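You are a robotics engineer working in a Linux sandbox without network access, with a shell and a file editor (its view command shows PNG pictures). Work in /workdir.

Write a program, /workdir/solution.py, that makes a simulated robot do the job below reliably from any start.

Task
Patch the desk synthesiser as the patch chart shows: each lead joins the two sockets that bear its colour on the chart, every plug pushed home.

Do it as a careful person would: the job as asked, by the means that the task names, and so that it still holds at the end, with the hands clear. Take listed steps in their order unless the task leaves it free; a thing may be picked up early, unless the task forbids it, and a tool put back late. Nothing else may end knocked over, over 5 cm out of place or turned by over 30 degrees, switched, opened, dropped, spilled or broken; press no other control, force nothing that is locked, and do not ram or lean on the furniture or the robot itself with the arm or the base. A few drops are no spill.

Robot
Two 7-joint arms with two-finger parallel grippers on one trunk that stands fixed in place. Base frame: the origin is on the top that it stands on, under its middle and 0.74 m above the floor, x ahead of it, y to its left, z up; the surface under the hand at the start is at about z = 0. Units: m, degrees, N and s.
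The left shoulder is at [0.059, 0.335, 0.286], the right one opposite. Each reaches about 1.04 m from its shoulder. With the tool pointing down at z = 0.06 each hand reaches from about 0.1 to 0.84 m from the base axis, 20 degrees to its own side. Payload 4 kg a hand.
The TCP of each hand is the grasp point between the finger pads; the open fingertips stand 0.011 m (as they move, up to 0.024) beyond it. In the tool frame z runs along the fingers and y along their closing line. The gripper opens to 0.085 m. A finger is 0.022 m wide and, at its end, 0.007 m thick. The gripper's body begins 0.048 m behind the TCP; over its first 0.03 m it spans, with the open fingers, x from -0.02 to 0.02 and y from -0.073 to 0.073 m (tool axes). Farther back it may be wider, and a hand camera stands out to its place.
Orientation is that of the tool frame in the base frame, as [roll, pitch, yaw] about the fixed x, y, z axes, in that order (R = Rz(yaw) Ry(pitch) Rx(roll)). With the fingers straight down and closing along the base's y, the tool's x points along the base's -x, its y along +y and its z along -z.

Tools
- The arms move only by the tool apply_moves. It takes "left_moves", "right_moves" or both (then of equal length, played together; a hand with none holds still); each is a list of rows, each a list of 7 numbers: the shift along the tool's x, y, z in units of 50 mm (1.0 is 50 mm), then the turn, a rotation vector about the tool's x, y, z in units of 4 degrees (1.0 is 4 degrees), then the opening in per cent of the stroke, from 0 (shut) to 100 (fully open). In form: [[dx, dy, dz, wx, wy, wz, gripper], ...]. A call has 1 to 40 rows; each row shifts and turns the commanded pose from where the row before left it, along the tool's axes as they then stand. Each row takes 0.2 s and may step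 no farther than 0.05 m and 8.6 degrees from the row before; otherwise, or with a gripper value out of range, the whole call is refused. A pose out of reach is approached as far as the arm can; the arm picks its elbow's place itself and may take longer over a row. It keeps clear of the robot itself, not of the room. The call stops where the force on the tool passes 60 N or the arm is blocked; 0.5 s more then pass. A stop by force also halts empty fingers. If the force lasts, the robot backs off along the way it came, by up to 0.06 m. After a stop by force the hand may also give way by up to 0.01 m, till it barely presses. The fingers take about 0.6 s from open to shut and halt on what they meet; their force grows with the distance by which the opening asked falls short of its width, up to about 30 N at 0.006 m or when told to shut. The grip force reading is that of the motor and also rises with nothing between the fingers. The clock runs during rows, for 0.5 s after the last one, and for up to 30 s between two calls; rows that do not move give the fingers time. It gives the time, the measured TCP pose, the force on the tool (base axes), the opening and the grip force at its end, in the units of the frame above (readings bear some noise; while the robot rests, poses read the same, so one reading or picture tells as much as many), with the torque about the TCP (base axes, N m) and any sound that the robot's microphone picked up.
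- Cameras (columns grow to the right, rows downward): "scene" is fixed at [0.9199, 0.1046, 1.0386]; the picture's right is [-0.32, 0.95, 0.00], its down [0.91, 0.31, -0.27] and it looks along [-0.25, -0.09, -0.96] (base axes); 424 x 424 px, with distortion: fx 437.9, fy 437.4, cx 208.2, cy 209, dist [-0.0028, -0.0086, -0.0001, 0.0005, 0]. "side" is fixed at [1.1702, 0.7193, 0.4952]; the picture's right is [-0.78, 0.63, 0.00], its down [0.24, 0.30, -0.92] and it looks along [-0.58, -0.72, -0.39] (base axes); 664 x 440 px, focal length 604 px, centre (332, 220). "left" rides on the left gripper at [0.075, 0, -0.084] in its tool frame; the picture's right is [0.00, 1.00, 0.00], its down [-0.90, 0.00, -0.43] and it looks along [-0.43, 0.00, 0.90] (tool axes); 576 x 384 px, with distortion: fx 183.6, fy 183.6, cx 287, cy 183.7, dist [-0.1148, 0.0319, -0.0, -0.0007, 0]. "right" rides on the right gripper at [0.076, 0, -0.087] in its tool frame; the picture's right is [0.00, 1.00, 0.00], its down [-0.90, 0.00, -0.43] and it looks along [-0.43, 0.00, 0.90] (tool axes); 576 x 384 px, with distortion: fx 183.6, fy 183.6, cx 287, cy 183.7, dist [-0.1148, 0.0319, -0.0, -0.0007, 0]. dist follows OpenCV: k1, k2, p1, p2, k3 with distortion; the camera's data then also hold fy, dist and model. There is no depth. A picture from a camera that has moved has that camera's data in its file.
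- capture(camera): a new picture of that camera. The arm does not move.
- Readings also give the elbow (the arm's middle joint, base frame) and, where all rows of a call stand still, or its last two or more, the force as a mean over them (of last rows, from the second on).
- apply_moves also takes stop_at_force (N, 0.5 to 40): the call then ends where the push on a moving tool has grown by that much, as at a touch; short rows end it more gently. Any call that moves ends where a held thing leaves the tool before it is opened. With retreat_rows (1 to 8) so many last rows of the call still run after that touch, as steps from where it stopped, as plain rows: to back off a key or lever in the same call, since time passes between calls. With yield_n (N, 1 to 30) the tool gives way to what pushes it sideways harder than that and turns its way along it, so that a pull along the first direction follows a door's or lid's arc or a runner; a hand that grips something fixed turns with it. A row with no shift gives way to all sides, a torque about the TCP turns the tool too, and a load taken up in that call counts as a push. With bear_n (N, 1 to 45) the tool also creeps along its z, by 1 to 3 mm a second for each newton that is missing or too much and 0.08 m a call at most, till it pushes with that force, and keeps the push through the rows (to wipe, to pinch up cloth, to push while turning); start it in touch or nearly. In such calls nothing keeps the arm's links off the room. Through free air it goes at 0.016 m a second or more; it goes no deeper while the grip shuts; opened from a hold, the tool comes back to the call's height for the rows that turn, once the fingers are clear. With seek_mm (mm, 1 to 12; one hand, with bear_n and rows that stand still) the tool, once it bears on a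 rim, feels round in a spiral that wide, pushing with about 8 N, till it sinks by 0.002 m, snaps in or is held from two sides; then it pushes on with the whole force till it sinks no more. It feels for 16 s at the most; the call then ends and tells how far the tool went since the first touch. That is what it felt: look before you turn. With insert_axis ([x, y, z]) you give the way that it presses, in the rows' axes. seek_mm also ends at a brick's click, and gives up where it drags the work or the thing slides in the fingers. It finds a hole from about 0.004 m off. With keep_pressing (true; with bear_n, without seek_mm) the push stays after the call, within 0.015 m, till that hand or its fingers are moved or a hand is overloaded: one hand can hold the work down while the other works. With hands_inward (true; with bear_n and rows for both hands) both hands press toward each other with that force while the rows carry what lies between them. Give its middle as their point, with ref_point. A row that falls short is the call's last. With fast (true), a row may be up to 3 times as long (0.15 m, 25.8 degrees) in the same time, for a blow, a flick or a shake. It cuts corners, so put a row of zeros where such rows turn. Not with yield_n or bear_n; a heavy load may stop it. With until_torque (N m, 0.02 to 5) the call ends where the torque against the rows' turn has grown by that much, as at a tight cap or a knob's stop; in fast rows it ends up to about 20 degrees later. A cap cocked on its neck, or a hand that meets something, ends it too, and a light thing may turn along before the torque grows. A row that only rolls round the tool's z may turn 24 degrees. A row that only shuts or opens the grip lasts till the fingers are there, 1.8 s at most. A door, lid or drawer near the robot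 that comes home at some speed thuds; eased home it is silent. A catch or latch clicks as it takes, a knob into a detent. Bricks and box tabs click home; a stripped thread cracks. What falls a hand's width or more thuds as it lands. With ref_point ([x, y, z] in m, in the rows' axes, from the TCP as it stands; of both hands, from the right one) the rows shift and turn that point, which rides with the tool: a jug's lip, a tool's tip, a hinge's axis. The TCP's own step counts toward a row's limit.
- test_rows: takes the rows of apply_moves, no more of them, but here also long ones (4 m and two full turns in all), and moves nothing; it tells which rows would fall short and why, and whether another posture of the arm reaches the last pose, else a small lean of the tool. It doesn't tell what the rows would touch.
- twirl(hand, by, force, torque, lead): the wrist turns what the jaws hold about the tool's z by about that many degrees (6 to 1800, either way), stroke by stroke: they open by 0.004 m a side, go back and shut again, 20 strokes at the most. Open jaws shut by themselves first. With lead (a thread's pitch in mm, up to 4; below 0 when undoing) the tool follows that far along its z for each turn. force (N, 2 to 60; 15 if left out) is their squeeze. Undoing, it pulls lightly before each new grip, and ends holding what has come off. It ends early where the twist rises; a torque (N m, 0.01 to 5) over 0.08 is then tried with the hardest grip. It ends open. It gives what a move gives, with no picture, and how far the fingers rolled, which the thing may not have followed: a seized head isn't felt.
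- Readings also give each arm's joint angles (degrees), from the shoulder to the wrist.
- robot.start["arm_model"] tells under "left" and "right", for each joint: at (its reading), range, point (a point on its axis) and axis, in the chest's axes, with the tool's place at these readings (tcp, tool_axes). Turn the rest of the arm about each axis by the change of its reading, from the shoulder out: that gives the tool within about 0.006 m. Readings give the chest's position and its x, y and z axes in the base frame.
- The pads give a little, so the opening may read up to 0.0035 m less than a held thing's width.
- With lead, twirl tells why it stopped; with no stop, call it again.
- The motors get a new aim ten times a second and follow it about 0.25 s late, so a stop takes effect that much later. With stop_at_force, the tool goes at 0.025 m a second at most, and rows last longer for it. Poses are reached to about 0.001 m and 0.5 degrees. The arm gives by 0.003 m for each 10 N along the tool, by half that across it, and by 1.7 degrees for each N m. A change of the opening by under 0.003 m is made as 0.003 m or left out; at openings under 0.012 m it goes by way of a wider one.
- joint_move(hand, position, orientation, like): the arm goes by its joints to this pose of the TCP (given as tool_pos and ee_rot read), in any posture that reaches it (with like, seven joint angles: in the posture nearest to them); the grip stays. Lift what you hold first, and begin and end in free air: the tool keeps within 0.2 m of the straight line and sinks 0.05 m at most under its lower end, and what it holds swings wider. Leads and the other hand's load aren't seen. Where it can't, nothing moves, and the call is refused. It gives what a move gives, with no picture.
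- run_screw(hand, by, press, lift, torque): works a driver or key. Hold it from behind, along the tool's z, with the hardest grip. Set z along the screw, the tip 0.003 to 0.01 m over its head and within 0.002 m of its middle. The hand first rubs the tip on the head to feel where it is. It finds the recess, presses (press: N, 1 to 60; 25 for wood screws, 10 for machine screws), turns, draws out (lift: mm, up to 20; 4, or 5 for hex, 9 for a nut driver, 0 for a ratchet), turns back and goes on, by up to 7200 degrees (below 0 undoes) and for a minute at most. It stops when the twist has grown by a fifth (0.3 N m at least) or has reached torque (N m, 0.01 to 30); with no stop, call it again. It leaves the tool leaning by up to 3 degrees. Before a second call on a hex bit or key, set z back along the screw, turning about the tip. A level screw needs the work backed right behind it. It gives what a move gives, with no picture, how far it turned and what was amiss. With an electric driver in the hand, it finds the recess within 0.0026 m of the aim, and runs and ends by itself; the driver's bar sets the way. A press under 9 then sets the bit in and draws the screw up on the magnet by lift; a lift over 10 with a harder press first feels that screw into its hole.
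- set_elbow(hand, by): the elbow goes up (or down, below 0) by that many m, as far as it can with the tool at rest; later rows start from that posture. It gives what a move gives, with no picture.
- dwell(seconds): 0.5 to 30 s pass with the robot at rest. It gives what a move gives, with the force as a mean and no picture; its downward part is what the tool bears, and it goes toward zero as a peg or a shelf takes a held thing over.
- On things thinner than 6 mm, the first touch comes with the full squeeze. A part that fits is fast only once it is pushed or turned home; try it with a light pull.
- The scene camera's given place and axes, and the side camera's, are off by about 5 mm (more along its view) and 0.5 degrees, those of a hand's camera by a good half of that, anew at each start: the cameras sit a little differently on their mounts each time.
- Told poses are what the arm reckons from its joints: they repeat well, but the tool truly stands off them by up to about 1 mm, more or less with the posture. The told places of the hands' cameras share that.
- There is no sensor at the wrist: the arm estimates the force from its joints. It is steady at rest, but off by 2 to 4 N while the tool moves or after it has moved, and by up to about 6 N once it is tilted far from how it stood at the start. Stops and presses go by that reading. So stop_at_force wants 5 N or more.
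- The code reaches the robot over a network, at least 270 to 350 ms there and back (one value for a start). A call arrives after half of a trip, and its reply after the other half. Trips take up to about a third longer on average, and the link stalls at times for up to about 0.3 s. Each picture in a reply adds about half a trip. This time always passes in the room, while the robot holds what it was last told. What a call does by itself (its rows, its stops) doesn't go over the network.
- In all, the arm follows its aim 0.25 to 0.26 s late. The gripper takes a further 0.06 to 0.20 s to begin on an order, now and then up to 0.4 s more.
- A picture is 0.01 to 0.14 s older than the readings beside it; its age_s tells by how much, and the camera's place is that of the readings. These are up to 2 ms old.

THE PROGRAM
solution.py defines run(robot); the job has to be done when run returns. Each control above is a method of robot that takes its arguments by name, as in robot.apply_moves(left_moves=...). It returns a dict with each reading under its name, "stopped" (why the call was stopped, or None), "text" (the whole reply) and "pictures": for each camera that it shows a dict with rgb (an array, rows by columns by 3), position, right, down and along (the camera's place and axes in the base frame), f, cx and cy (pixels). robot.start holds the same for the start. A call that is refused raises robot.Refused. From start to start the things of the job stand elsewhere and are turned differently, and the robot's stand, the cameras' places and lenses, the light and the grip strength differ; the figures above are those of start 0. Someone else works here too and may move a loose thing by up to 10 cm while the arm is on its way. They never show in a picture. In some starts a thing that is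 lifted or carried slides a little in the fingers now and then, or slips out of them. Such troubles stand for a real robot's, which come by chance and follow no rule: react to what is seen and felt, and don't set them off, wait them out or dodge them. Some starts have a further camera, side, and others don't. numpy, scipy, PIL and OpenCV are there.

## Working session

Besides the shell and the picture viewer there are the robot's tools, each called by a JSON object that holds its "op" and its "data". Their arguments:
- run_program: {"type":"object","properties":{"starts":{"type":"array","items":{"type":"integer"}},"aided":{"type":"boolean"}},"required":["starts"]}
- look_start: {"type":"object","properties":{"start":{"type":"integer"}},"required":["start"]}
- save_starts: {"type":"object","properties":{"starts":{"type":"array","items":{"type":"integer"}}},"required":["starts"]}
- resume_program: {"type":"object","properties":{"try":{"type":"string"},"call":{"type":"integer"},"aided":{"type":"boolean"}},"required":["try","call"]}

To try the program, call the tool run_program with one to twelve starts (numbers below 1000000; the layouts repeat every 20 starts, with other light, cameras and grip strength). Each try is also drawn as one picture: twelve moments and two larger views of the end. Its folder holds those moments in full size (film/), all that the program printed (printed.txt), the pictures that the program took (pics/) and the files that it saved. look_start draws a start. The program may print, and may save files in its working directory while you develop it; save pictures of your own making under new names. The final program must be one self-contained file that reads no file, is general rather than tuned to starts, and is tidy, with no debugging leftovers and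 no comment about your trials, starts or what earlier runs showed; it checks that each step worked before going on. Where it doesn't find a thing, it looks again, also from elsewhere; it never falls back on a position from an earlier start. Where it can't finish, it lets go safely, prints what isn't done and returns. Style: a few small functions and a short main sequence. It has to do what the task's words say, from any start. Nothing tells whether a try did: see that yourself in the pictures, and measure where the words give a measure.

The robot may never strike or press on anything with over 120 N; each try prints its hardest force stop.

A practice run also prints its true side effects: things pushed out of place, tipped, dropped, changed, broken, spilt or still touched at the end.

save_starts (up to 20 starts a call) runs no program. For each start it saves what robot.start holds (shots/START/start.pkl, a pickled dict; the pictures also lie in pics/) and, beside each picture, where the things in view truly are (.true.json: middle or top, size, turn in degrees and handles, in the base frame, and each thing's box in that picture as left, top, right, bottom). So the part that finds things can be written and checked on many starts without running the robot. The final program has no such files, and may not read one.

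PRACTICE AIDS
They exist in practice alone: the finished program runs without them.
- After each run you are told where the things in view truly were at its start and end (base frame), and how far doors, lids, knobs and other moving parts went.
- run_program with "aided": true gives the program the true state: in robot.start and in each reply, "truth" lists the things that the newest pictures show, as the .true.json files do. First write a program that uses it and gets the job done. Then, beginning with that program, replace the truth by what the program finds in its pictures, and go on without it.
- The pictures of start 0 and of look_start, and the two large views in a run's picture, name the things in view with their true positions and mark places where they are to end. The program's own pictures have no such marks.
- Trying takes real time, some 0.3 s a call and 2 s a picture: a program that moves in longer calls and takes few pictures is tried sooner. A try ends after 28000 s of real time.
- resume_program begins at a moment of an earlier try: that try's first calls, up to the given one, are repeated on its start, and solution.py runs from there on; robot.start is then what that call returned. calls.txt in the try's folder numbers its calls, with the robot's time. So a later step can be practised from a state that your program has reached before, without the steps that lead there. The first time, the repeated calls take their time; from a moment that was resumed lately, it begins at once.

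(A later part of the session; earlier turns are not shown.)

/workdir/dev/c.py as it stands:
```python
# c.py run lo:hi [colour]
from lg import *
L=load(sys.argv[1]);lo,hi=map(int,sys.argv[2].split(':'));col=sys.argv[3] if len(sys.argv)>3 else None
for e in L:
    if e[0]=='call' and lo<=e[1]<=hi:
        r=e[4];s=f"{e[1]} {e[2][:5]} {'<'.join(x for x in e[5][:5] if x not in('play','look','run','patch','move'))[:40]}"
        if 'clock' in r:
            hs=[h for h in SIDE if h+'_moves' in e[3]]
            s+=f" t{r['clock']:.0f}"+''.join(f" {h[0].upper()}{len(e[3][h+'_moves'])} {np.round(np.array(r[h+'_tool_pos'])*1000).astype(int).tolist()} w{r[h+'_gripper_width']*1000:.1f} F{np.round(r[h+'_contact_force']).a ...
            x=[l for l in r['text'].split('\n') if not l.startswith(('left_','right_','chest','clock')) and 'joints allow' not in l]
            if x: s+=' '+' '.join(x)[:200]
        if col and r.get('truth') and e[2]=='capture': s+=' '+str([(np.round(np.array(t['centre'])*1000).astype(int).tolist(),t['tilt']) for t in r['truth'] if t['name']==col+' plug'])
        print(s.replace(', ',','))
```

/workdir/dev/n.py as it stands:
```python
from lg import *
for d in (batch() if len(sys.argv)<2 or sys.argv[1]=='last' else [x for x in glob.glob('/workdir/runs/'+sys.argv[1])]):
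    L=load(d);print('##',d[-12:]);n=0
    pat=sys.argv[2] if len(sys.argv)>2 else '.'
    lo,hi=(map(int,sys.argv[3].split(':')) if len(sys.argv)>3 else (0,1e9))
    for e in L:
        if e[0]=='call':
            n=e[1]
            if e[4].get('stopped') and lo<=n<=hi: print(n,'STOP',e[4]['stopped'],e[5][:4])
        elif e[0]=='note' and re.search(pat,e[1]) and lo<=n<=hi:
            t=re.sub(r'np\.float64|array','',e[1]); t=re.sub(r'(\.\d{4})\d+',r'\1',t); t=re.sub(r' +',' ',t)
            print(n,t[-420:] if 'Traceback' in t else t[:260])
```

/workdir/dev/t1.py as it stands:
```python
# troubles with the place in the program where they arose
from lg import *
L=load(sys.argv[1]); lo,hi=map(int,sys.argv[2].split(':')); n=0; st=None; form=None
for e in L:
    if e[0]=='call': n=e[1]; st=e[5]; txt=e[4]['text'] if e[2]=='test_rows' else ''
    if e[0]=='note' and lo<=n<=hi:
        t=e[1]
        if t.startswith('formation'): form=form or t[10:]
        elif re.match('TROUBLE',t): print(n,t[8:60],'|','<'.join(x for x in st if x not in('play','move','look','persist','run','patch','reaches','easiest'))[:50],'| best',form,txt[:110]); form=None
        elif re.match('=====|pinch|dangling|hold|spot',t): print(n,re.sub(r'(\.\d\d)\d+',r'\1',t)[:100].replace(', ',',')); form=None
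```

```bash
cd /workdir && cat src/i_insert.py src/j_job.py dev/m2.py
```

```text
# ---------------------------------------------------------------- plugging in

# The hands come to a socket along their fingers, from behind, which combs the arches forward out of the way.
RUN_UPS = (0.07, 0.04)
SWINGS = (30, 20, 40, 10, 50, 0, -15, -30, 60, -38)
# Two hands that hold one lead keep within this of each other, or they would kink it.
SLACK = 0.17


def socket_place(desk, hand, index):
    return to_base(desk.stands[hand], SOCKETS[index])


def over(socket, height, toward, hold):
    """The tool pose with a plug upright and its tip this high over a socket."""
    return tool_for((socket + (TIP + height) * UP, -UP), toward, hold)


def pin_tip(pose, hold):
    return pose[0] + pose[1] @ (hold[0] + TIP * hold[1])


def beside(desk, hand, place, shift, swing, lean):
    """A leaning pose for a hand at a shift (forward, to its own side, up) from a place."""
    shift = turn(UP * desk.synth[3]) @ np.multiply(shift, [1, SIDE[hand], 1])
    return place + shift, leaning(azimuth(desk, hand, swing), lean)


def measure_hold(rig, desk, hand, colour):
    """Measure with both hands' cameras how the plug sits in a hand. Gives how many edges each camera saw."""
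    views = [rig.look(camera) for camera in (hand, OTHER[hand])]
    follow_synth(desk, views)
    views = [align(view, desk.stands[view.camera]) for view in views]
    position, axes = rig.tool_in(views[0])
    centre, axis = position + axes @ rig.held[hand][0], axes @ rig.held[hand][1]
    slide = barrel_end(views[0], colour, (centre, axis)) or 0
    plug, agree = fit_plug(views, colour, (centre + slide * axis, axis), axes[:, 1],
                           [0.003, 1e-5, 0.003, 0.12, 1e-4], [((position, axes), rig.width(hand))])
    note("hold", hand, round(1000 * slide, 1), agree, *[np.round([1000 * (h[0] + TIP * h[1]) @ np.cross([0, 1, 0], PUSHING_HOLD[1]), 1000 * (h[0] + TIP * h[1]) @ PUSHING_HOLD[1], np.degrees(np.arctan2(h[1][0], h[1][2]))], 1) for h in (rig.held[hand], ((plug[0] - position) @ axes, plug[1] @ axes))])  # DEV
    rig.held[hand] = (plug[0] - position) @ axes, plug[1] @ axes
    return agree


def inspect(rig, desk, hand, colour, index):
    """Hold the plug up behind its socket, where both cameras see it, and check the hold."""
    other = OTHER[hand]
    for height in (0.115, 0.14):
        routes = []
        for lean, back, swing, aside, other_swing in itertools.product(
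                (0.65, 0.4), (0.045, 0.02), SWINGS, (0.11, 0.13), (40, 55, 25, 5)):
            toward = azimuth(desk, hand, swing)
            place = socket_place(desk, hand, index) + back * heading(toward)
            watching = beside(desk, other, place, [0.35 * aside, aside, height + 0.065], other_swing, lean)
            routes.append([{hand: over(place, height, toward, rig.held[hand]), other: watching}])
        take_up(rig, desk, routes)
        edges = measure_hold(rig, desk, hand, colour)
        if edges[1] >= 5:
            break
    if sum(edges) < 10:
        rig.slipped.add(hand)
    if not well_held(rig, hand):
        raise Trouble(f"the plug sits badly in the {hand} hand")


def come_over(rig, desk, hand, index, hold, height):
    """Take a hand to the start of its run-up to a socket. The other keeps near if it holds the lead."""
    other, socket, routes = OTHER[hand], socket_place(desk, hand, index), []
    if not rig.held[other]:
        park(rig, desk, other)
    for run_up, swing in itertools.product(RUN_UPS, SWINGS):
        pose = over(socket, height, azimuth(desk, hand, swing), hold)
        start, waiting = drawn_back(pose, run_up), [{}]
        if rig.held[other]:
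            poses = [beside(desk, other, socket, [forward, aside, 0.13], other_swing, lean)
                     for lean, aside, forward, other_swing
                     in itertools.product((0.65, 0.35), (0.13, 0.11, 0.15), (-0.04, 0, 0.04), (30, 10, 50, -10))]
            waiting = [{other: near} for near in poses if np.linalg.norm(near[0] - start[0]) < SLACK]
        way_out = np.r_[drawn_back(pose, 0.035)[0][:2], 0.19], pose[1]
        lowest = over(socket, min(height, 0.002), azimuth(desk, hand, swing), hold)
        routes += [[{hand: goal, **rest} for goal in (start, lowest, way_out)] for rest in waiting]
    goals = routes[easiest(rig, desk, routes)][0]
    if not rig.held[hand]:
        rig.move({**goals, hand: (np.r_[goals[hand][0][:2], OVER_ARCHES], goals[hand][1])})
    rig.move(goals)
    follow_synth(desk, [rig.look(hand)])


def sight_socket(rig, desk, hand, index):
    """Where the arm has to reckon a socket to be, by what its camera sees. Gives that place and the view."""
    view = rig.look(hand)
    aligned = align(view, desk.stands[hand])
    told, seen = (pin_tip(rig.tool_in(each), PUSHING_HOLD) for each in (view, aligned))
    return told + turn(UP * desk.synth[3]) @ (SOCKETS[index] - seen), aligned


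def take_aim(rig, desk, hand, colour, index):
    """Lower the pin to just over its socket. Gives the socket's place."""
    hold = rig.held[hand]
    try:
        come_over(rig, desk, hand, index, hold, 0.015)
    except Shortfall:
        if hold[1][0] > TAKING_HOLD[1][0]:  # taken anew, the plug needs less lean of the hand
            rig.slipped.add(hand)
        raise
    toward = facing(rig, hand)
    rig.move({hand: over(socket_place(desk, hand, index), 0.015, toward, hold)}, 0.08)
    rig.wait(0.5)
    socket, view = sight_socket(rig, desk, hand, index)
    position, axes = rig.tool_in(view)
    slide = barrel_end(view, colour, (position + axes @ hold[0], axes @ hold[1]))
    note("aim", hand, slide, np.round(1000 * (socket - socket_place(desk, hand, index)), 1))  # DEV
    if abs(slide or 0) > 0.003:
        raise Trouble(f"the plug has slid in the {hand} hand")
    rig.move({hand: over(socket, 0.004, toward, hold)}, 0.03)
    return socket


def feel_for_socket(rig, hand, socket):
    """Set the pin down lightly, each time where the socket most likely is, until it sinks in."""
    span, stroke = np.arange(-0.006, 0.0061, 0.00025), -0.009 * UP
    axes = frame(UP, heading(facing(rig, hand)))
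    offsets = lattice(span, span, [0])
    places = socket + (offsets + [0.0005, 0, 0]) @ axes.T
    belief = (1 + np.sum((offsets / [0.0024, 0.0017, 1]) ** 2, axis=1)) ** -2.5
    sent, landings = np.zeros(3), [pin_tip(rig.pose(hand), rig.held[hand])]
    for _ in range(14):
        aim = places[gaussian_filter(belief.reshape(len(span), -1), 3).argmax()]
        shift = (aim - sent - np.mean(landings[-4:], axis=0)) * [1, 1, 0]
        rig.nudge(hand, [shift, 0 * shift] + [stroke / 4] * 4)
        sent += shift
        tip = pin_tip(rig.pose(hand), rig.held[hand])
        note("probe", hand, np.round(1000 * (aim - socket) @ axes, 1)[:2], np.round(1000 * (tip - socket) @ axes, 1), np.round(rig.force(hand)))  # DEV
        if tip[2] < socket[2] - 0.0012:
            return
        belief *= 1 - 0.85 * np.exp(-(np.linalg.norm((places - tip)[:, :2], axis=1) / 0.001) ** 4)
        landings.append(tip - sent)
        rig.nudge(hand, [-stroke / 2] * 2)
    raise Trouble("the pin does not find its socket")


def press(rig, hand, unloaded, limit, floor):
    """Push down step by step, giving way sideways, up to a force, a snap or the tip's floor."""
    start = rig.pose(hand)[0]  # DEV
    for _ in range(16):
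        load = rig.force(hand) - unloaded
        if rig.snapped or load[2] > limit or pin_tip(rig.pose(hand), rig.held[hand])[2] < floor:
            break
        rig.nudge(hand, [(0.0003 * load * [1, 1, 0] - 0.003 * UP) / 2] * 2)
        note("push", np.round(1000 * (rig.pose(hand)[0] - start), 1), np.round(rig.force(hand) - unloaded), rig.snapped, round(1000 * (pin_tip(rig.pose(hand), rig.held[hand])[2] - floor), 1))  # DEV


def slide_in(rig, hand, socket, unloaded):
    """Slide the pin in up to the socket's catch, and shift the grip to have the plug deep between the pads."""
    press(rig, hand, unloaded, 13, socket[2] - 0.0065)
    press(rig, hand, unloaded, 6, socket[2] - 0.014)
    tip = pin_tip(rig.pose(hand), rig.held[hand])
    if tip[2] > socket[2] - 0.005:
        raise Trouble("the pin sticks at the socket's mouth")
    rig.relax(hand)
    rig.grip(hand, 22)
    rig.move({hand: over(tip, 0, facing(rig, hand), PUSHING_HOLD)}, 0.03)
    if not close_on_plug(rig, hand, PUSHING_HOLD):
        raise Trouble("the plug no longer stands in its socket")


def push_home(rig, hand, socket, limit):
    """Push until the plug snaps in or up to a force, and then a little more."""
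    start = rig.pose(hand)[0]; f0 = rig.force(hand)  # DEV
    press(rig, hand, rig.force(hand), limit, socket[2] - 0.018)
    rig.nudge(hand, [-0.002 * UP] * 3)
    note("push", np.round(1000 * (rig.pose(hand)[0] - start), 1), np.round(rig.force(hand) - f0), rig.snapped)  # DEV
    rig.relax(hand)


def let_go(rig, hand):
    """Open, draw the fingers off the plug and lift them clear."""
    rig.grip(hand, max(rig.opening[hand], 30))
    with contextlib.suppress(Shortfall):
        rig.move({hand: drawn_back(rig.pose(hand), 0.035)}, 0.08)
    lift_clear(rig, hand, 0.25)


def plug_in(rig, desk, hand, colour, index):
    socket = take_aim(rig, desk, hand, colour, index)
    desk.doubtful.add(index)
    unloaded, rig.snapped = rig.force(hand), False
    feel_for_socket(rig, hand, socket)
    slide_in(rig, hand, socket, unloaded)
    push_home(rig, hand, socket, 38)
    if not rig.snapped:
        raise Trouble("the plug does not snap in")
    desk.doubtful.remove(index)
    desk.seated.add(index)
    let_go(rig, hand)


def take_from_socket(rig, desk, hand, index):
    """Grip the plug that should be in a socket. Tells if there is one."""
    rig.grip(hand, 30)
    desk.seated.discard(index)
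    desk.doubtful.add(index)
    come_over(rig, desk, hand, index, PUSHING_HOLD, -0.012)
    pose = over(sight_socket(rig, desk, hand, index)[0], -0.012, facing(rig, hand), PUSHING_HOLD)
    rig.move({hand: pose}, 0.05)
    if not close_on_plug(rig, hand, PUSHING_HOLD):
        let_go(rig, hand)
        desk.doubtful.remove(index)
    return bool(rig.held[hand])


def pull_out(rig, desk, hand, index):
    """Take the plug, if there is one, out of a socket and keep hold of it."""
    if take_from_socket(rig, desk, hand, index):
        position, axes = rig.pose(hand)
        rig.move({hand: (position + 0.035 * UP, axes)}, 0.02)
        desk.doubtful.remove(index)
        rig.move({hand: (position + 0.1 * UP, axes)}, 0.1)


def press_again(rig, desk, hand, index):
    """Push on the plug, if there is one, in a socket."""
    if take_from_socket(rig, desk, hand, index):
        rig.snapped = False
        push_home(rig, hand, socket_place(desk, hand, index), 22)
        desk.doubtful.remove(index)
        desk.seated.add(index)
        let_go(rig, hand)


# ---------------------------------------------------------------- the job

def working_order(patches):
    """Front sockets first, so that the hands don't lean over plugs that are already in."""
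    def in_the_way(first, later):
        return sum((PLACES[a][0] < PLACES[b][0]) * max(2 - abs(PLACES[a][1] - PLACES[b][1]), 0)
                   for a in patches[first] for b in patches[later])
    return min(itertools.permutations(sorted(patches, key=lambda colour: -sum(patches[colour]))),
               key=lambda order: sum(in_the_way(*pair) for pair in itertools.combinations(order, 2)))


def sockets_of(desk, colour):
    """The socket that each hand serves."""
    return dict(zip(("right", "left"), sorted(desk.patches[colour], key=lambda k: PLACES[k][::-1])))


def back_off(rig):
    """Open the empty hands and lift both clear of whatever they bear on."""
    for hand in SIDE:
        position, axes = rig.pose(hand)
        if not rig.held[hand] and (position[2] < 0.2 or not rig.opening[hand]):
            let_go(rig, hand)
        elif position[2] < 0.16:
            rig.move({hand: (position + 0.02 * UP, axes)}, 0.03)
            lift_clear(rig, hand, 0.19)


def ease_arms(rig, desk):
    """Unwind an arm that has got into an odd posture, unless it alone holds the lead."""
    for hand in SIDE:
        if not rig.at_ease(hand) and (rig.held[OTHER[hand]] or not rig.held[hand]):
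            let_go(rig, hand)
            park(rig, desk, hand)


def patch(rig, desk, colour):
    """Take a lead from whatever state it is in to having both plugs home."""
    sockets = sockets_of(desk, colour)
    ease_arms(rig, desk)
    for hand, index in sockets.items():
        if index in desk.doubtful and not rig.held[hand]:
            pull_out(rig, desk, hand, index)
        desk.doubtful.discard(index)
    for hand, index in sockets.items():
        if index in desk.seated and sockets[OTHER[hand]] not in desk.seated and not well_held(rig, OTHER[hand]):
            pull_out(rig, desk, hand, index)
    waiting = [hand for hand, index in sockets.items() if index not in desk.seated]
    if len(waiting) == 2:
        take_both(rig, desk, colour)
        side_by_side(rig, desk, to_base(desk.synth, np.mean(SOCKETS[desk.patches[colour]], axis=0) - [0.02, 0, 0]))
    for hand in waiting:
        inspect(rig, desk, hand, colour, sockets[hand])
    for hand in reversed(waiting):
        plug_in(rig, desk, hand, colour, sockets[hand])
    rig.look(rig.cameras[-1])  # DEV


def lay_down(rig, desk, hand):
    """Lay a dangling lead on the table beside the synthesiser, drawing it out so that it misses the hand."""
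    carry(rig, desk, hand, rest_pose(hand))
    routes = []
    for y, x, swing in itertools.product((-0.28, 0.25), (0, 0.04), (0, 30, -30, 60, -60)):
        spot = to_base(desk.synth, [x, y, 0.04])
        position, axes = dangle(rig, hand, spot, leaning(azimuth(desk, hand, swing), 0))
        poses = (position, axes), (np.r_[2 * position[:2] - spot[:2], 0.055], axes)
        routes.append([{hand: within_stretch(rig.shoulder[hand], pose)} for pose in poses])
    high, low = routes[easiest(rig, desk, routes)]
    carry(rig, desk, hand, high[hand])
    rig.move(low, 0.1)
    let_go(rig, hand)


def set_aside(rig, desk, colour):
    """Put away a lead that can't be patched, unless one of its plugs is in."""
    back_off(rig)
    ease_arms(rig, desk)
    for hand in sorted(SIDE, key=SIDE.get):
        if rig.held[hand] and not desk.seated.intersection(desk.patches[colour]):
            if rig.held[OTHER[hand]]:
                let_dangle(rig, desk, hand)
            park(rig, desk, OTHER[hand])
            lay_down(rig, desk, hand)


def persist(rig, tries, step, *arguments):
    """Carry out a step, and after any trouble back off and take it up again. Gives its result, or None."""
    rig.unlucky = []
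    for attempt in range(tries):
        try:
            if attempt:
                back_off(rig)
            return step(rig, *arguments)
        except (Trouble, ValueError, rig.robot.Refused) as trouble:
            print(f"{step.__name__}: {trouble}")
            rig.unlucky += rig.goals.items()
            note("TROUBLE", step.__name__, trouble, rig.last["clock"])  # DEV
    return None


def looks_home(view, desk, index):
    """Whether a plug's colour reaches down to its socket's nut."""
    slide = barrel_end(view, desk.colour_in(index), (SOCKETS[index] + (SHOULDER + NUT) * UP, -UP))
    return slide is not None and abs(slide) < 0.002


def review(rig, desk):
    """Look at the plugs from the side, and push once more on any that isn't seen to be home."""
    unseen = set(desk.seated)
    for (x, y, swing), hand in itertools.product(((0.0, 0.15, 45), (-0.05, 0.06, 10), (0.06, 0.17, 60)), SIDE):
        if not unseen:
            return
        park(rig, desk, OTHER[hand])
        poses = [beside(desk, hand, desk.synth[:3], [x, y, z], swing + extra, lean)
                 for lean, z, extra in itertools.product((0.6, 0.4), (0.22, 0.25), (0, -15, 15, -30, -50))]
        visit(rig, desk, hand, poses, OVER_ARCHES)
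        view = rig.look(hand)
        follow_synth(desk, [view])
        view = align(view, desk.stands[hand])
        note("review", hand, [round(1000 * (barrel_end(view, desk.colour_in(k), (SOCKETS[k] + SHOULDER * UP, -UP)) or 0.099), 1) for k in sorted(desk.seated)])  # DEV
        unseen = {index for index in unseen if not looks_home(view, desk, index)}
    for colour in desk.patches:
        for hand, index in sockets_of(desk, colour).items():
            if index in unseen:
                note("TROUBLE press again", colour, hand)  # DEV
                press_again(rig, desk, hand, index)


def withdraw(rig, desk):
    """Set down whatever is still held, and take both hands clear."""
    for hand in SIDE:
        position, axes = rig.pose(hand)
        if rig.held[hand]:
            rig.feel_to(hand, (np.minimum(position, [np.inf, np.inf, desk.under(position) + 0.07]), axes))
            let_go(rig, hand)
    for hand in SIDE:
        park(rig, desk, hand)


def unfinished(desk):
    return [colour for colour in working_order(desk.patches) if not desk.seated.issuperset(desk.patches[colour])]


def see_to(rig, desk, colour):
    """Patch a lead. If it goes on giving trouble, lay it down and begin afresh; at worst leave it lying."""
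    for _ in range(2):
        note('=====', colour, rig.last['clock'])  # DEV
        persist(rig, 7, patch, desk, colour)
        if colour not in unfinished(desk):
            return
        persist(rig, 3, set_aside, desk, colour)
        persist(rig, 3, withdraw, desk)


def run(robot):
    rig = Rig(robot)
    desk = persist(rig, 3, survey)
    if desk is None:
        print("Not done: no lead is patched.")
        return
    for _ in range(2):
        for colour in unfinished(desk):
            see_to(rig, desk, colour)
        persist(rig, 2, review, desk)
        if not unfinished(desk):
            break
    persist(rig, 3, withdraw, desk)
    rig.look(rig.cameras[-1])  # DEV
    print(f"Not done: {', '.join(unfinished(desk))}." if unfinished(desk) else "All leads are patched.")
```

```bash
cd /workdir && cat src/a_head.py src/b_survey.py && cat dev/y7.py dev/y8.py dev/y11.py dev/ed.py dev/build.sh
```

```text
"""Patch the desk synthesiser as its patch chart shows.

Each lead is lifted by one plug so that the other dangles. The hands take the
dangling plugs in turn, tip down, and then push them home one after the other.
Lengths are in metres. A plug's pose is (centre, unit vector toward its tip).
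"""
import contextlib
import copy
import itertools

import cv2
import numpy as np
from scipy.ndimage import gaussian_filter, maximum_filter
from scipy.optimize import least_squares, minimize
from scipy.spatial.distance import cdist
from scipy.spatial.transform import Rotation

UP = np.array([0.0, 0.0, 1.0])
SIDE = {"left": 1, "right": -1}
OTHER = {"left": "right", "right": "left"}
HUES = {"red": 0, "orange": 25, "yellow": 49, "green": 129, "blue": 222, "purple": 275}

# The synthesiser's own frame: x toward its front, origin under the middle socket.
PANEL, NUT = 0.052, 0.0025
PLACES = [(row, column) for row in range(3) for column in range(5)]
SOCKETS = np.array([[0.041 * (r - 1), 0.0546 * (c - 2), PANEL] for r, c in PLACES])
KNOBS = np.array([[-0.078, 0.0546 * (c - 2), PANEL + 0.008] for c in range(5)])
CHART_SLANT = np.radians(60)


class Trouble(Exception):
    """A step did not work out."""


class Shortfall(Trouble):
    """A hand did not get where it was sent."""


# ---------------------------------------------------------------- geometry

def unit(v):
    return np.asarray(v, float) / np.linalg.norm(v)


def turn(rotation_vector):
    return Rotation.from_rotvec(rotation_vector).as_matrix()


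def heading(angle):
    return np.array([np.cos(angle), np.sin(angle), 0.0])


def frame(z, x):
    """Axes, as columns, with z as given and x as near to the given one as can be."""
    z = unit(z)
    x = unit(x - z * np.dot(x, z))
    return np.stack([x, np.cross(z, x), z], axis=1)


def to_base(stand, points):
    """From the frame of a thing that stands at (x, y, z, yaw) to the base frame."""
    return np.asarray(points) @ turn(UP * stand[3]).T + stand[:3]


def from_base(stand, points):
    return (np.asarray(points) - stand[:3]) @ turn(UP * stand[3])


def lattice(xs, ys, zs):
    return np.stack(np.meshgrid(xs, ys, zs, indexing="ij"), axis=-1).reshape(-1, 3)


# ---------------------------------------------------------------- pictures

class View:
    """A white-balanced picture with the place and lens of its camera."""

    def __init__(self, camera, picture):
        self.camera = camera
        self.place = np.array(picture["position"], float)
        self.axes = frame(picture["along"], np.array(picture["right"], float))
        self.focal = np.array([picture["f"], picture.get("fy") or picture["f"]])
        self.centre = np.array([picture["cx"], picture["cy"]])
        self.dist = np.zeros(5) if picture.get("dist") is None else picture["dist"]
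        rgb = picture["rgb"].astype(np.float32)
        top, low = rgb.max(axis=2), rgb.min(axis=2)
        pale = (top - low < 0.3 * top) & (top < 250)
        white = np.median(rgb[pale & (low >= np.percentile(low[pale], 60))], axis=0)
        self.rgb = rgb / white
        self.grey = self.rgb.min(axis=2)

    def shifted(self, error):
        """The same picture from a camera shifted and turned along its own axes."""
        view = copy.copy(self)
        view.place = self.place + self.axes @ error[:3]
        view.axes = self.axes @ turn(error[3:6])
        return view

    def within(self, stand):
        """The same picture with its camera's place given in the frame of a thing."""
        view = copy.copy(self)
        view.place, view.axes = from_base(stand, self.place), turn(-UP * stand[3]) @ self.axes
        return view

    def project(self, points):
        local = (points - self.place) @ self.axes
        depth = np.maximum(local[..., 2], 1e-3)
        x, y = local[..., 0] / depth, local[..., 1] / depth
        k1, k2, p1, p2, k3 = self.dist
        r2 = np.minimum(x * x + y * y, 5.0)
        gain = 1 + r2 * (k1 + r2 * (k2 + r2 * k3))
        bent = np.stack([x * gain + 2 * p1 * x * y + p2 * (r2 + 2 * x * x),
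                         y * gain + 2 * p2 * x * y + p1 * (r2 + 2 * y * y)], axis=-1)
        return np.where((r2 < 5.0)[..., None], bent * self.focal + self.centre, -1e3)

    def sample(self, image, points, outside=np.nan):
        """The image's values where these points are seen."""
        pixels = self.project(points).astype(np.float32).reshape(-1, 2)
        count = len(pixels)
        pixels = np.resize(pixels, (count // 512 + 1, 512, 2))
        values = cv2.remap(image, pixels, None, cv2.INTER_LINEAR, borderValue=(outside,) * 4)
        return values.reshape(-1, *image.shape[2:])[:count].reshape(points.shape[:-1] + image.shape[2:])


def hue_gap(rgb, colour):
    """Degrees of hue between each pixel and a lead's colour."""
    hue = cv2.cvtColor(rgb, cv2.COLOR_RGB2HSV)[..., 0]
    return np.abs((hue - HUES[colour] + 180) % 360 - 180)


# ---------------------------------------------------------------- synthesiser and chart

def pattern(dark, light):
    """Points of a thing with weights for correlating them with a picture's brightness."""
    dark, light = np.vstack(dark), np.vstack(light)
    weights = np.r_[np.zeros(len(dark)), np.ones(len(light))]
    return np.vstack([dark, light]), unit(weights - weights.mean())


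def on_chart(points):
    """From (way up the slope, way across) to the frame at the chart's lower edge."""
    up, across = np.asarray(points).T[:2]
    return np.stack([-up * np.cos(CHART_SLANT), across, up * np.sin(CHART_SLANT)], axis=-1)


COLUMNS, GAPS, ALONG = np.arange(-2, 3), np.arange(-1.5, 2), np.linspace(-0.07, 0.06, 6)
DISCS = np.array([[0.166 - 0.0582 * r, 0.0778 * (c - 2), 0] for r, c in PLACES])
SYNTH_PATTERN = pattern(
    [KNOBS, KNOBS, lattice([-0.107], np.linspace(-0.13, 0.13, 10), [PANEL]),
     lattice(ALONG, [-0.145, 0.145], [PANEL])],
    [lattice([-0.078, -0.041, 0, 0.041], GAPS * 0.0546, [PANEL]),
     lattice(ALONG, [-0.130, 0.130], [PANEL]), lattice([0.064], COLUMNS * 0.0546, [PANEL])])
CHART_PATTERN = pattern(
    [on_chart(DISCS), on_chart(lattice([0.216, 0.216, 0.258], COLUMNS * 0.0778, [0]))],
    [on_chart(lattice([0.02, 0.078, 0.192, 0.236], COLUMNS * 0.0778, [0])),
     on_chart(lattice([0.05, 0.216], GAPS * 0.0778, [0])),
     on_chart(lattice([0.05, 0.108, 0.166, 0.216], [-0.185, 0.185], [0]))])


def brightness(view, blur):
    return cv2.GaussianBlur(np.minimum(view.grey, 0.9), (0, 0), blur)


def settle_thing(view, thing, stand):
    """The nearby stand at which a pattern fits the picture best. Gives (likeness up to 1, stand)."""
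    points, weights = thing
    image = brightness(view, 1.0)
    scale = np.array([[0.004, 0, 0, 0], [0, 0.004, 0, 0], [0, 0, 0, 0.02]])

    def unlikeness(change):
        values = view.sample(image, to_base(stand + change @ scale, points), 0.6)
        return -weights @ values / (np.linalg.norm(values - values.mean()) + 0.1)
    first = min(lattice(*[np.arange(-3, 4)] * 2, [-1, 0, 1]), key=unlikeness)
    best = minimize(unlikeness, first, method="Nelder-Mead",
                    options={"initial_simplex": first + np.eye(4, 3, -1) / 2, "xatol": 0.05})
    return -best.fun, stand + best.x @ scale


def find_thing(view, thing):
    """Search the table for a pattern. Gives (likeness, stand)."""
    points, weights = thing
    step, margin, image = 0.005, 56, brightness(view, 1.0)
    xs, ys = np.arange(0.1, 0.9, step), np.arange(-0.55, 0.55, step)
    wide = [np.arange(-margin, len(a) + margin) * step + a[0] for a in (xs, ys)]
    maps = {z: view.sample(image, lattice(*wide, [z]), 0.6).reshape(len(wide[0]), -1)
            for z in set(points[:, 2])}
    found = []
    for yaw in np.radians(np.arange(-99, 100, 3)):
        shifts = np.rint(points @ turn(UP * yaw).T / step).astype(int) + margin
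        values = np.stack([maps[z][i:i + len(xs), j:j + len(ys)]
                           for (i, j, _), z in zip(shifts, points[:, 2])])
        score = np.tensordot(weights, values, 1) / (values.std(axis=0) * np.sqrt(len(points)) + 0.1)
        i, j = np.unravel_index(score.argmax(), score.shape)
        found.append((score[i, j], xs[i], ys[j], yaw))
    _, x, y, yaw = max(found)
    return settle_thing(view, thing, np.array([x, y, 0, yaw]))


def read_chart(view, chart):
    """The two sockets of each colour, or None unless the whole chart reads cleanly."""
    spots = lattice([-0.005, 0, 0.005], [-0.005, 0, 0.005], [0])
    rgb = np.stack([view.sample(view.rgb, to_base(chart, on_chart(disc + spots))) for disc in DISCS])
    if np.isnan(rgb).any():
        return None
    rgb = np.median(rgb, axis=1)
    gaps = {colour: hue_gap(rgb[None], colour)[0] for colour in HUES}
    patches = {}
    for k in np.flatnonzero(np.ptp(rgb, axis=1) > 0.35 * rgb.max(axis=1)):
        patches.setdefault(min(HUES, key=lambda colour: gaps[colour][k]), []).append(int(k))
    return patches if patches and all(len(pair) == 2 for pair in patches.values()) else None


from lg import *
class R: pass
def at(run,n):
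    L=load(run); r=R(); r.start=dict(L[0][1]); r.start['pictures']={c:dict(p,rgb=cv2.imdecode(p['rgb'],1)) for c,p in r.start['pictures'].items()}
    rig=Rig(r); calls=[e for e in L if e[0]=='call']; rig.last=[e for e in calls if e[1]<=n and 'clock' in e[4]][-1][4]
    st=pickle.loads([e for e in calls if e[1]==n+1][0][6]); desk=Desk.__new__(Desk); vars(desk).update(st['Desk']); vars(rig).update({k:v for k,v in st['Rig'].items() if k!='first'})
    return rig,desk
if __name__=='__main__':
    rig,desk=at('035_start99',569); rig.unlucky=[]; hand='left'; hold=rig.held[hand]; print(hold,desk.seated)
    s=socket_place(desk,hand,3)
    for swing in sorted(SWINGS)+[-45]:
        pose=over(s,0.015,azimuth(desk,hand,swing),hold); out=[]
        for g in (drawn_back(pose,0.07),drawn_back(pose,0.04),drawn_back(pose,-0.015),(np.r_[drawn_back(pose,0.035)[0][:2],0.19],pose[1])):
            strain,b=body(rig,hand,g); out.append((round(strain,1),round(crowding(desk.gaps(b[:,:3]),b[:,3]),1)))
        print(swing,[tuple(map(float,o)) for o in out])
from y7 import *
for n,col in ((428,'orange'),(787,'yellow'),(208,'red'),(586,'blue')):
    rig,desk=at('035_start115',n); rig.unlucky=[]
    L=load('035_start115'); c=[c for c in caps(L) if c['n']==n][0]; v=vw(c)
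    place={'orange':[0.31,-0.3,0],'yellow':[0.68,0,0],'red':[0.2,-0.16,0],'blue':[0.28,-0.2,0]}[col]
    plugs=lying_plugs(v,desk,col,np.array(place),0.16,0.65)[:2]; print(col,v.camera)
    for hand in SIDE:
        for plug in plugs:
            out=[]
            for lean in (40,65,90,-90,-65):
                pose=pinch_pose(plug,lean,0)
                out.append('%d: %.1f/%.1f'%(lean,*[cost(rig,desk,{hand:g,OTHER[hand]:rest_pose(OTHER[hand])},30) for g in (pose,raised(rig,hand,pose,0.27))]))
            print(' ',hand,plug[0][:2],out)
from y7 import *
st=pickle.load(open('dev/stands.pkl','rb'))
r=R();r.start=pickle.load(open('shots/15/start.pkl','rb'));rig=Rig(r);desk=Desk(*st[15]); holder='right';taker='left'; rig.held[holder]=TAKING_HOLD; rig.opening[holder]=0
for x,(y,z) in itertools.product((-0.08,-0.04,0,0.04),((0.26,0.16),(0.22,0.16),(-0.24,0.16),(0.1,0.24),(0,0.24))):
    spot=to_base(desk.synth,[x,SIDE[holder]*y,z]); poses=viewing_poses(taker,spot)[:2]+[tool_for((spot,-UP),backward(taker,50),TAKING_HOLD)]
    least=min(cost(rig,desk,g,0) for g in abreast(spot)); e=[]
    for swing,lean in itertools.product((18,0,-15),(0.3,0.1)):
        above=dangle(rig,holder,spot,leaning(backward(holder,swing),lean)); e.append(max(cost(rig,desk,{holder:above,taker:p},50) for p in poses))
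    print(x,y,spot.round(2),round(least,2),round(min(e),2))
def sub(f,a,b):
    s=open(f).read(); assert s.count(a)==1,(f,a,s.count(a)); open(f,'w').write(s.replace(a,b))
def span(f,a,b,new):
    s=open(f).read(); i=s.index(a); j=s.index(b,i) if b else len(s); open(f,'w').write(s[:i]+new+s[j:])
A,B,C,D,E,F,G,H,I,J=[f'/workdir/src/{n}.py' for n in 'a_head b_survey c_sockets d_plugs e_rig f_desk g_pick h_hand i_insert j_job'.split()]
M='/workdir/dev/m2.py'
#!/bin/bash
# usage: build.sh main.py [run call]
cd /workdir; cat src/[a-y]_*.py $1 dev/hook.py > solution.py; [ -n "$2" ] && python3 dev/state.py $2 $3 >> solution.py; python3 -c "import solution" ; wc -l solution.py
```

```bash
cd /workdir && python3 dev/t1.py 037_start195 0:2000 | cut -c1-200 | head -80; nproc
```

```text
62 ===== purple 102.9
70 pinch purple left [0.59,0.13,0.00] [-0.77,-0.63,-0.00] [18] 90 0 -0.00
76 spot left 0.80 (8,2)
85 dangling 0.87 [0.00,-0.01,-0.00] [-0.08,-0.15,-0.98]
95 spot right 1.15 (5,0)
109 dangling 0.93 [0.0,0.01,-0.02] [0.08,0.15,-0.98]
126 hold right 0.5 [8,11] [-13.6,43.7,44.0] [-7.9,43.1,51.5]
131 hold left -0.5 [11,6] [-13.6,43.7,44.0] [-13.2,42.5,45.9]
207 ===== red 377.8
239 pinch red left [0.20,-0.14,0.00] [0.95,0.28,-0.00] [22] -90 0 0.00
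245 spot left 1.16 (9,2)
256 dangling 0.89 [0.00,-0.01,-0.00] [0.17,0.0,-0.98]
265 spot right 1.15 (5,0)
280 dangling 0.67 [0.08,0.07,0.0] [0.27,-0.83,-0.47]
293 dangling 0.69 [0.07,0.06,0.0] [0.16,-0.93,-0.30]
293 patch no way for the hands is clear 559.1 | find_dangling<hand_over<take_both<see_to | best 70.25 5 6 
293 spot right 1.2 (3,0)
307 dangling 0.94 [-0.05,0.01,-0.01] [0.46,0.20,-0.85]
317 dangling 0.79 [0.0,0.0,0.0] [0.46,0.20,-0.85]
342 hold right 1.5 [6,7] [-13.6,43.7,44.0] [-12.1,44.9,46.8]
346 hold left -0.2 [7,7] [-13.6,43.7,44.0] [-10.1,42.9,54.3]
346 patch the plug sits badly in the left hand 667.6 | measure_hold<inspect<see_to | best None 
346 spot right 1.2 (3,0)
370 dangling 0.70 [0.07,0.04,-0.01] [0.16,-0.93,-0.30]
380 dangling 0.69 [0.06,0.03,-0.01] [0.16,-0.93,-0.30]
380 patch no way for the hands is clear 728.5 | find_dangling<hand_over<take_both<see_to | best 43.77 5 6 
380 spot right 1.2 (7,0)
392 dangling 0.84 [-0.06,0.01,0.00] [-0.41,-0.30,-0.85]
399 dangling 0.69 [0.0,-0.00,-0.00] [-0.41,-0.30,-0.85]
422 hold right 0.5 [3,5] [-12.1,44.9,46.8] [-11.5,45.3,47.4]
422 patch the plug sits badly in the right hand 808.6 | measure_hold<inspect<see_to | best None 
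422 spot left 0.80 (9,0)
443 dangling 0.39 [-0.03,-0.00,0.07] [-0.16,0.86,-0.47]
445 dangling 0.40 [-0.08,-0.07,0.06] [0.27,0.83,-0.47]
445 patch the dangling plug can't be seen 850.7 | find_dangling<hand_over<take_both<see_to | best None 
448 spot left 0.82 (8,3)
463 dangling 0.70 [-0.05,0.02,0.00] [0.17,0.0,-0.98]
471 patch the dangling plug was missed 909.1 | glide<take_dangling<hand_over<take_both | best 0.2 0 6 
471 spot left 0.86 (9,1)
483 dangling 0.77 [-0.06,0.01,0.00] [0.16,0.63,-0.75]
490 dangling 0.77 [0.00,-0.02,0.01] [-0.16,0.86,-0.47]
518 hold right 1.3 [5,3] [-13.6,43.7,44.0] [-15.0,44.6,41.4]
522 hold right 0.5 [8,8] [-15.0,44.6,41.4] [-17.7,44.7,29.9]
527 hold left -0.5 [5,3] [-13.6,43.7,44.0] [-14.7,43.0,41.2]
531 hold left 0.0 [7,3] [-14.7,43.0,41.2] [-13.6,43.7,44.0]
566 patch the plug has slid in the right hand 1089.3 | sight_socket<take_aim<plug_in<see_to | best 0.2 3 944 
578 ===== red 1125.0
589 spot left 0.80 (9,0)
601 dangling 0.84 [-0.06,-0.01,0.02] [0.64,0.60,-0.47]
608 dangling 0.79 [-0.00,-0.01,0.01] [-0.37,0.79,-0.47]
608 patch no way for the hands is clear 1192.2 | find_dangling<hand_over<take_both<see_to | best 19.69 3 6 
608 spot left 0.87 (9,1)
619 dangling 0.78 [-0.06,-0.00,0.02] [0.72,0.61,-0.30]
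627 dangling 0.73 [0.0,-0.01,0.01] [-0.37,0.79,-0.47]
634 patch no way for the hands is clear 1247.2 | take_dangling<hand_over<take_both<see_to | best 1.57 5 6 
634 spot left 0.98 (8,1)
650 dangling 0.84 [-0.06,-0.00,0.02] [0.72,0.61,-0.30]
657 dangling 0.75 [-0.00,-0.02,0.01] [-0.47,0.82,-0.30]
667 patch the dangling plug was missed 1329.0 | glide<take_dangling<hand_over<take_both | best 0.75 5 6 
682 spot left 1.00 (8,3)
691 dangling 0.78 [-0.06,0.00,0.00] [-0.08,0.15,-0.98]
700 patch the dangling plug was missed 1409.4 | trim<glide<take_dangling<hand_over<take_both | best 0.2 0 6 
700 spot left 1.26 (0,0)
712 dangling 0.86 [-0.06,-0.00,0.02] [0.72,0.61,-0.30]
720 dangling 0.78 [-0.00,-0.01,0.01] [0.85,0.42,-0.30]
734 patch no way for the hands is clear 1491.0 | take_dangling<hand_over<take_both<see_to | best 0.33 2 6 
738 spot left 1.26 (1,3)
762 dangling 0.79 [-0.06,0.02,-0.00] [-0.05,0.51,-0.85]
769 dangling 0.41 [-0.04,0.06,0.05] [-0.16,0.86,-0.47]
771 dangling 0.74 [0.03,-0.00,0.03] [-0.05,0.95,-0.30]
783 patch the dangling plug was missed 1604.5 | glide<take_dangling<hand_over<take_both | best 1.74 5 6 
786 spot left 1.27 (0,3)
802 dangling 0.81 [-0.06,0.01,0.0] [-0.08,0.15,-0.98]
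811 patch the dangling plug was missed 1664.8 | trim<glide<take_dangling<hand_over<take_both | best 0.2 0 6 
829 ===== orange 1728.4
844 pinch orange right [0.32,-0.31,0.00] [0.64,0.76,0.00] [18] 90 0 -0.00
850 spot right 1.15 (5,0)
863 dangling 0.93 [0.00,-0.01,-0.00] [-0.08,-0.15,-0.98]
872 spot left 0.80 (9,0)
888 dangling 0.91 [-0.00,-0.00,0.00] [0.17,0.0,-0.98]
2
```

```bash
cd /workdir && grep -h -o "pinch [a-z]* [a-z]* .* -[69][05] [0-9.]* " runs/03[3-7]*/printed.txt | wc -l; for r in runs/03[2-7]*; do n=$(basename $r); python3 dev/n.py $n 'pinch' 2>/dev/null | grep -E " -(90|65) " | sed "s/^/$n /" | cut -c1-140; done; python3 dev/c.py 037_start255 356:396 none q | cut -c1-220
```

```text
0
033_start95 213 pinch red left [0.2142, -0.185, 0.005] [0.9577, 0.2877, -0.0002] [21] -90 0 0.0008
033_start95 674 pinch blue left [0.2642, -0.1942, 0.005] [0.7202, 0.6937, -0.0003] [17] -90 0 0.0015
035_start115 222 pinch red left [0.2013, -0.1431, 0.005] [0.9549, 0.297, -0.0001] [22] -90 0 0.001
035_start115 437 pinch orange left [0.2937, -0.2851, 0.005] [0.6784, 0.7347, -0.0001] [19] -90 0 0.0003
035_start115 597 pinch blue left [0.2647, -0.1932, 0.005] [0.7204, 0.6936, -0.0001] [21] -90 0 0.0018
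035_start81 484 pinch blue right [0.5506, -0.1794, 0.005] [0.9718, 0.2359, -0.0003] [22] -90 0 0.001
036_start135 225 pinch red left [0.2139, -0.1858, 0.005] [0.9605, 0.2783, -0.0002] [18] -90 0 0.0005
036_start135 765 pinch blue left [0.2638, -0.1941, 0.005] [0.6956, 0.7185, -0.0003] [16] -90 0 0.0015
036_start155 219 pinch red left [0.2141, -0.1855, 0.005] [0.9581, 0.2865, -0.0002] [20] -90 0 0.0015
036_start155 422 pinch orange left [0.2941, -0.2859, 0.005] [0.6607, 0.7506, -0.0] [21] -90 0 0.0005
036_start155 908 pinch blue left [0.2647, -0.194, 0.005] [0.7217, 0.6922, -0.0001] [23] -90 0 0.0018
036_start175 295 pinch red left [0.2017, -0.1419, 0.005] [0.9561, 0.293, -0.0001] [23] -90 0 0.0013
036_start175 756 pinch blue left [0.2646, -0.1924, 0.005] [0.7145, 0.6997, -0.0001] [24] -90 0 0.0015
037_start195 239 pinch red left [0.2001, -0.1415, 0.005] [0.9588, 0.2842, -0.0001] [22] -90 0 0.0013
037_start195 1118 pinch blue left [0.2633, -0.1917, 0.005] [0.7012, 0.713, -0.0001] [18] -90 0 0.0013
037_start195 1600 pinch yellow left [0.6291, 0.1539, 0.005] [0.801, 0.5986, -0.0002] [23] -90 0 0.002
037_start215 213 pinch red left [0.2138, -0.1838, 0.005] [0.9463, 0.3233, -0.0001] [18] -90 0 0.0005
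037_start215 671 pinch blue left [0.2636, -0.1931, 0.005] [0.7171, 0.697, -0.0] [16] -90 0 0.001
037_start235 214 pinch red left [0.2121, -0.1853, 0.005] [0.9572, 0.2895, -0.0002] [18] -90 0 0.001
037_start235 600 pinch red right [0.4192, -0.2303, 0.005] [1.0, 0.0, 0.0] [0] -90 0.055 None
037_start235 985 pinch blue left [0.2628, -0.1936, 0.005] [0.7209, 0.693, -0.0001] [22] -90 0 0.001
037_start235 1365 pinch red right [0.4212, -0.2223, 0.005] [0.766, 0.6428, 0.0] [0] -90 0.055 None
037_start235 1416 pinch red left [0.4212, -0.2223, 0.005] [0.766, 0.6428, 0.0] [0] -90 0.055 None
037_start235 1558 pinch red left [0.4212, -0.2263, 0.005] [0.5, 0.866, 0.0] [0] -90 0.055 None
037_start255 220 pinch red left [0.2146, -0.1855, 0.005] [0.9557, 0.2942, -0.0002] [21] -90 0 0.0015
356 apply glide<slide_in<plug_in t641 R4 [358,-173,90] w19.4 F[-1,1,0] q[22,56,-63,130,78,89,3]
357 apply grip<close_on_plug<slide_in<plug_in t642 R1 [358,-173,90] w9.5 F[-1,0,0] q[22,56,-63,130,78,89,3]
358 apply nudge<press<push_home<plug_in t644 R2 [358,-173,90] w9.5 F[-2,0,8] q[22,56,-63,130,78,90,3]
359 apply nudge<press<push_home<plug_in t645 R2 [358,-173,90] w9.1 F[-2,1,14] q[22,56,-63,130,78,90,2]
360 apply nudge<press<push_home<plug_in t646 R2 [358,-173,89] w9.1 F[-2,1,18] q[22,56,-62,130,78,90,2]
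361 apply nudge<press<push_home<plug_in t648 R2 [358,-173,85] w9.1 F[1,1,16] q[23,57,-62,130,79,90,1] heard: snap
362 apply nudge<push_home<plug_in t649 R3 [358,-173,84] w9.1 F[-2,-1,29] q[23,57,-61,130,79,90,1]
363 apply nudge<relax<push_home<plug_in t651 R2 [358,-173,84] w9.1 F[1,1,0] q[22,56,-62,130,79,89,2]
364 apply grip<let_go<plug_in t652 R1 [358,-173,84] w25.1 F[0,1,0] q[22,56,-62,130,79,89,2]
365 apply glide<let_go<plug_in t654 R4 [341,-161,110] w24.7 F[2,-3,-4] q[24,54,-66,128,73,91,4]
366 apply feel_to<lift_clear<let_go<plug_in t655 R20 [341,-164,118] w24.7 F[1,0,-2] q[23,52,-66,127,71,91,6] stopped in row 3 (right hand): the force on the tool changed by as much as was asked; the commanded pose now li
367 apply feel_to<lift_clear<let_go<plug_in t660 R20 [331,-140,108] w25.1 F[0,1,0] q[-15,60,-89,123,65,73,38]
368 set_e trim<feel_to<lift_clear<let_go<plug_in t662
369 apply feel_to<lift_clear<let_go<plug_in t664 R20 [331,-141,117] w24.7 F[2,-1,-3] q[-15,48,-79,122,56,61,47] stopped in row 3 (right hand): the force on the tool changed by as much as was asked; the commanded pose now
370 apply feel_to<lift_clear<let_go<plug_in t668 R20 [343,-154,108] w25.1 F[0,1,0] q[-17,49,-78,123,58,60,49]
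371 apply feel_to<lift_clear<let_go<plug_in t670 R20 [342,-154,126] w24.7 F[0,-2,-2] q[-18,47,-80,121,55,62,52] stopped in row 4 (right hand): the force on the tool changed by as much as was asked; the commanded pose now
372 apply feel_to<lift_clear<let_go<plug_in t673 R20 [354,-152,125] w24.7 F[-1,-1,-3] q[-18,48,-79,119,54,64,54] stopped in row 8 (right hand): the force on the tool changed by as much as was asked; the commanded pose no
373 apply feel_to<lift_clear<let_go<plug_in t674 R20 [353,-153,127] w24.7 F[-1,-2,-6] q[-18,48,-79,118,54,64,54] stopped in row 2 (right hand): the force on the tool changed by as much as was asked; the commanded pose no
374 apply feel_to<lift_clear<let_go<plug_in t676 R20 [362,-152,124] w24.7 F[-3,-2,-4] q[-18,49,-78,117,54,64,55] stopped in row 5 (right hand): the force on the tool changed by as much as was asked; the commanded pose no
375 apply feel_to<lift_clear<let_go<plug_in t678 R20 [362,-153,126] w24.7 F[-2,-2,-6] q[-18,49,-78,117,53,65,56] stopped in row 2 (right hand): the force on the tool changed by as much as was asked; the commanded pose no
376 apply feel_to<lift_clear<let_go<plug_in t679 R20 [367,-152,124] w24.7 F[-3,-2,-4] q[-17,50,-77,116,53,65,57] stopped in row 3 (right hand): the force on the tool changed by as much as was asked; the commanded pose no
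377 apply feel_to<lift_clear<let_go<plug_in t681 R20 [365,-154,126] w24.7 F[-2,-2,-4] q[-18,49,-77,115,52,66,57] stopped in row 3 (right hand): the force on the tool changed by as much as was asked; the commanded pose no
378 apply feel_to<lift_clear<let_go<plug_in t682 R20 [368,-154,126] w24.7 F[-5,-2,-5] q[-18,50,-77,115,52,66,58] stopped in row 3 (right hand): the force on the tool changed by as much as was asked; the commanded pose no
379 apply feel_to<lift_clear<let_go<plug_in t684 R20 [366,-155,127] w24.7 F[-4,-2,-5] q[-18,49,-77,114,51,66,58] stopped in row 2 (right hand): the force on the tool changed by as much as was asked; the commanded pose no
380 apply feel_to<lift_clear<let_go<plug_in t686 R20 [372,-155,125] w25.1 F[-4,-1,-4] q[-17,50,-76,113,51,67,59] stopped in row 3 (right hand): the force on the tool changed by as much as was asked; the commanded pose no
381 apply feel_to<lift_clear<let_go<plug_in t687 R20 [371,-156,127] w24.7 F[-2,-2,-6] q[-17,50,-76,113,51,67,60] stopped in row 2 (right hand): the force on the tool changed by as much as was asked; the commanded pose no
382 apply feel_to<lift_clear<let_go<plug_in t688 R20 [375,-156,125] w25.1 F[-3,-1,-3] q[-17,50,-76,112,50,68,60] stopped in row 2 (right hand): the force on the tool changed by as much as was asked; the commanded pose no
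383 apply grip<let_go<back_off<persist t690 R1 [375,-156,125] w25.1 F[-3,-1,-3] q[-17,50,-76,112,50,68,60]
384 apply glide<let_go<back_off t691 R4 [377,-158,153] w23.6 F[-3,-4,-19] q[-18,49,-78,108,46,73,64]
385 apply feel_to<lift_clear<let_go<back_off<persi t694 R20 [372,-161,193] w23.6 F[0,-2,-20] q[-17,47,-80,102,41,82,67] stopped in row 12 (right hand): the force on the tool changed by as much as was asked; the commanded
386 apply feel_to<lift_clear<let_go<back_off<persi t699 R20 [396,-145,184] w23.2 F[0,-2,-22] q[-20,44,-81,108,47,71,63]
387 apply feel_to<lift_clear<let_go<back_off<persi t703 R20 [394,-145,210] w23.2 F[0,0,-22] q[-18,44,-82,102,44,78,65] stopped in row 12 (right hand): the force on the tool changed by as much as was asked; the commanded 
388 apply feel_to<lift_clear<let_go<back_off<persi t708 R20 [418,-138,223] w23.2 F[0,1,-23] q[-16,45,-80,97,44,81,68]
389 apply feel_to<lift_clear<let_go<back_off<persi t713 R20 [415,-141,237] w23.6 F[-1,-1,-23] q[-14,45,-79,92,41,87,70] stopped in row 19 (right hand): the force on the tool changed by as much as was asked; the commanded
390 captu persist<see_to
391 apply feel_to<lift_clear<travel<park<pick_up t717 R20 [413,-143,250] w23.6 F[0,0,-24] q[-11,45,-78,87,39,93,72] stopped in row 16 (right hand): the force on the tool changed by as much as was asked; the commanded pos
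392 apply feel_to<lift_clear<travel<park<pick_up t722 R20 [410,-144,259] w23.6 F[-2,0,-23] q[-8,46,-76,83,38,98,73] stopped in row 20 (right hand): the force on the tool changed by as much as was asked; the commanded pos
393 apply glide<travel<park t724 R4 [409,-144,269] w23.2 F[-1,1,-26] q[-7,45,-76,82,37,100,74]
394 apply glide<travel<park t728 R12 [477,-502,338] w25.1 F[0,2,1] q[-67,40,-84,77,38,92,83] heard: thud,thud,thud,thud
395 apply glide<travel<park t729 R4 [480,-500,340] w25.1 F[0,0,0] q[-62,40,-82,75,40,96,82]
396 captu likely_places<pick_up<take_both
```

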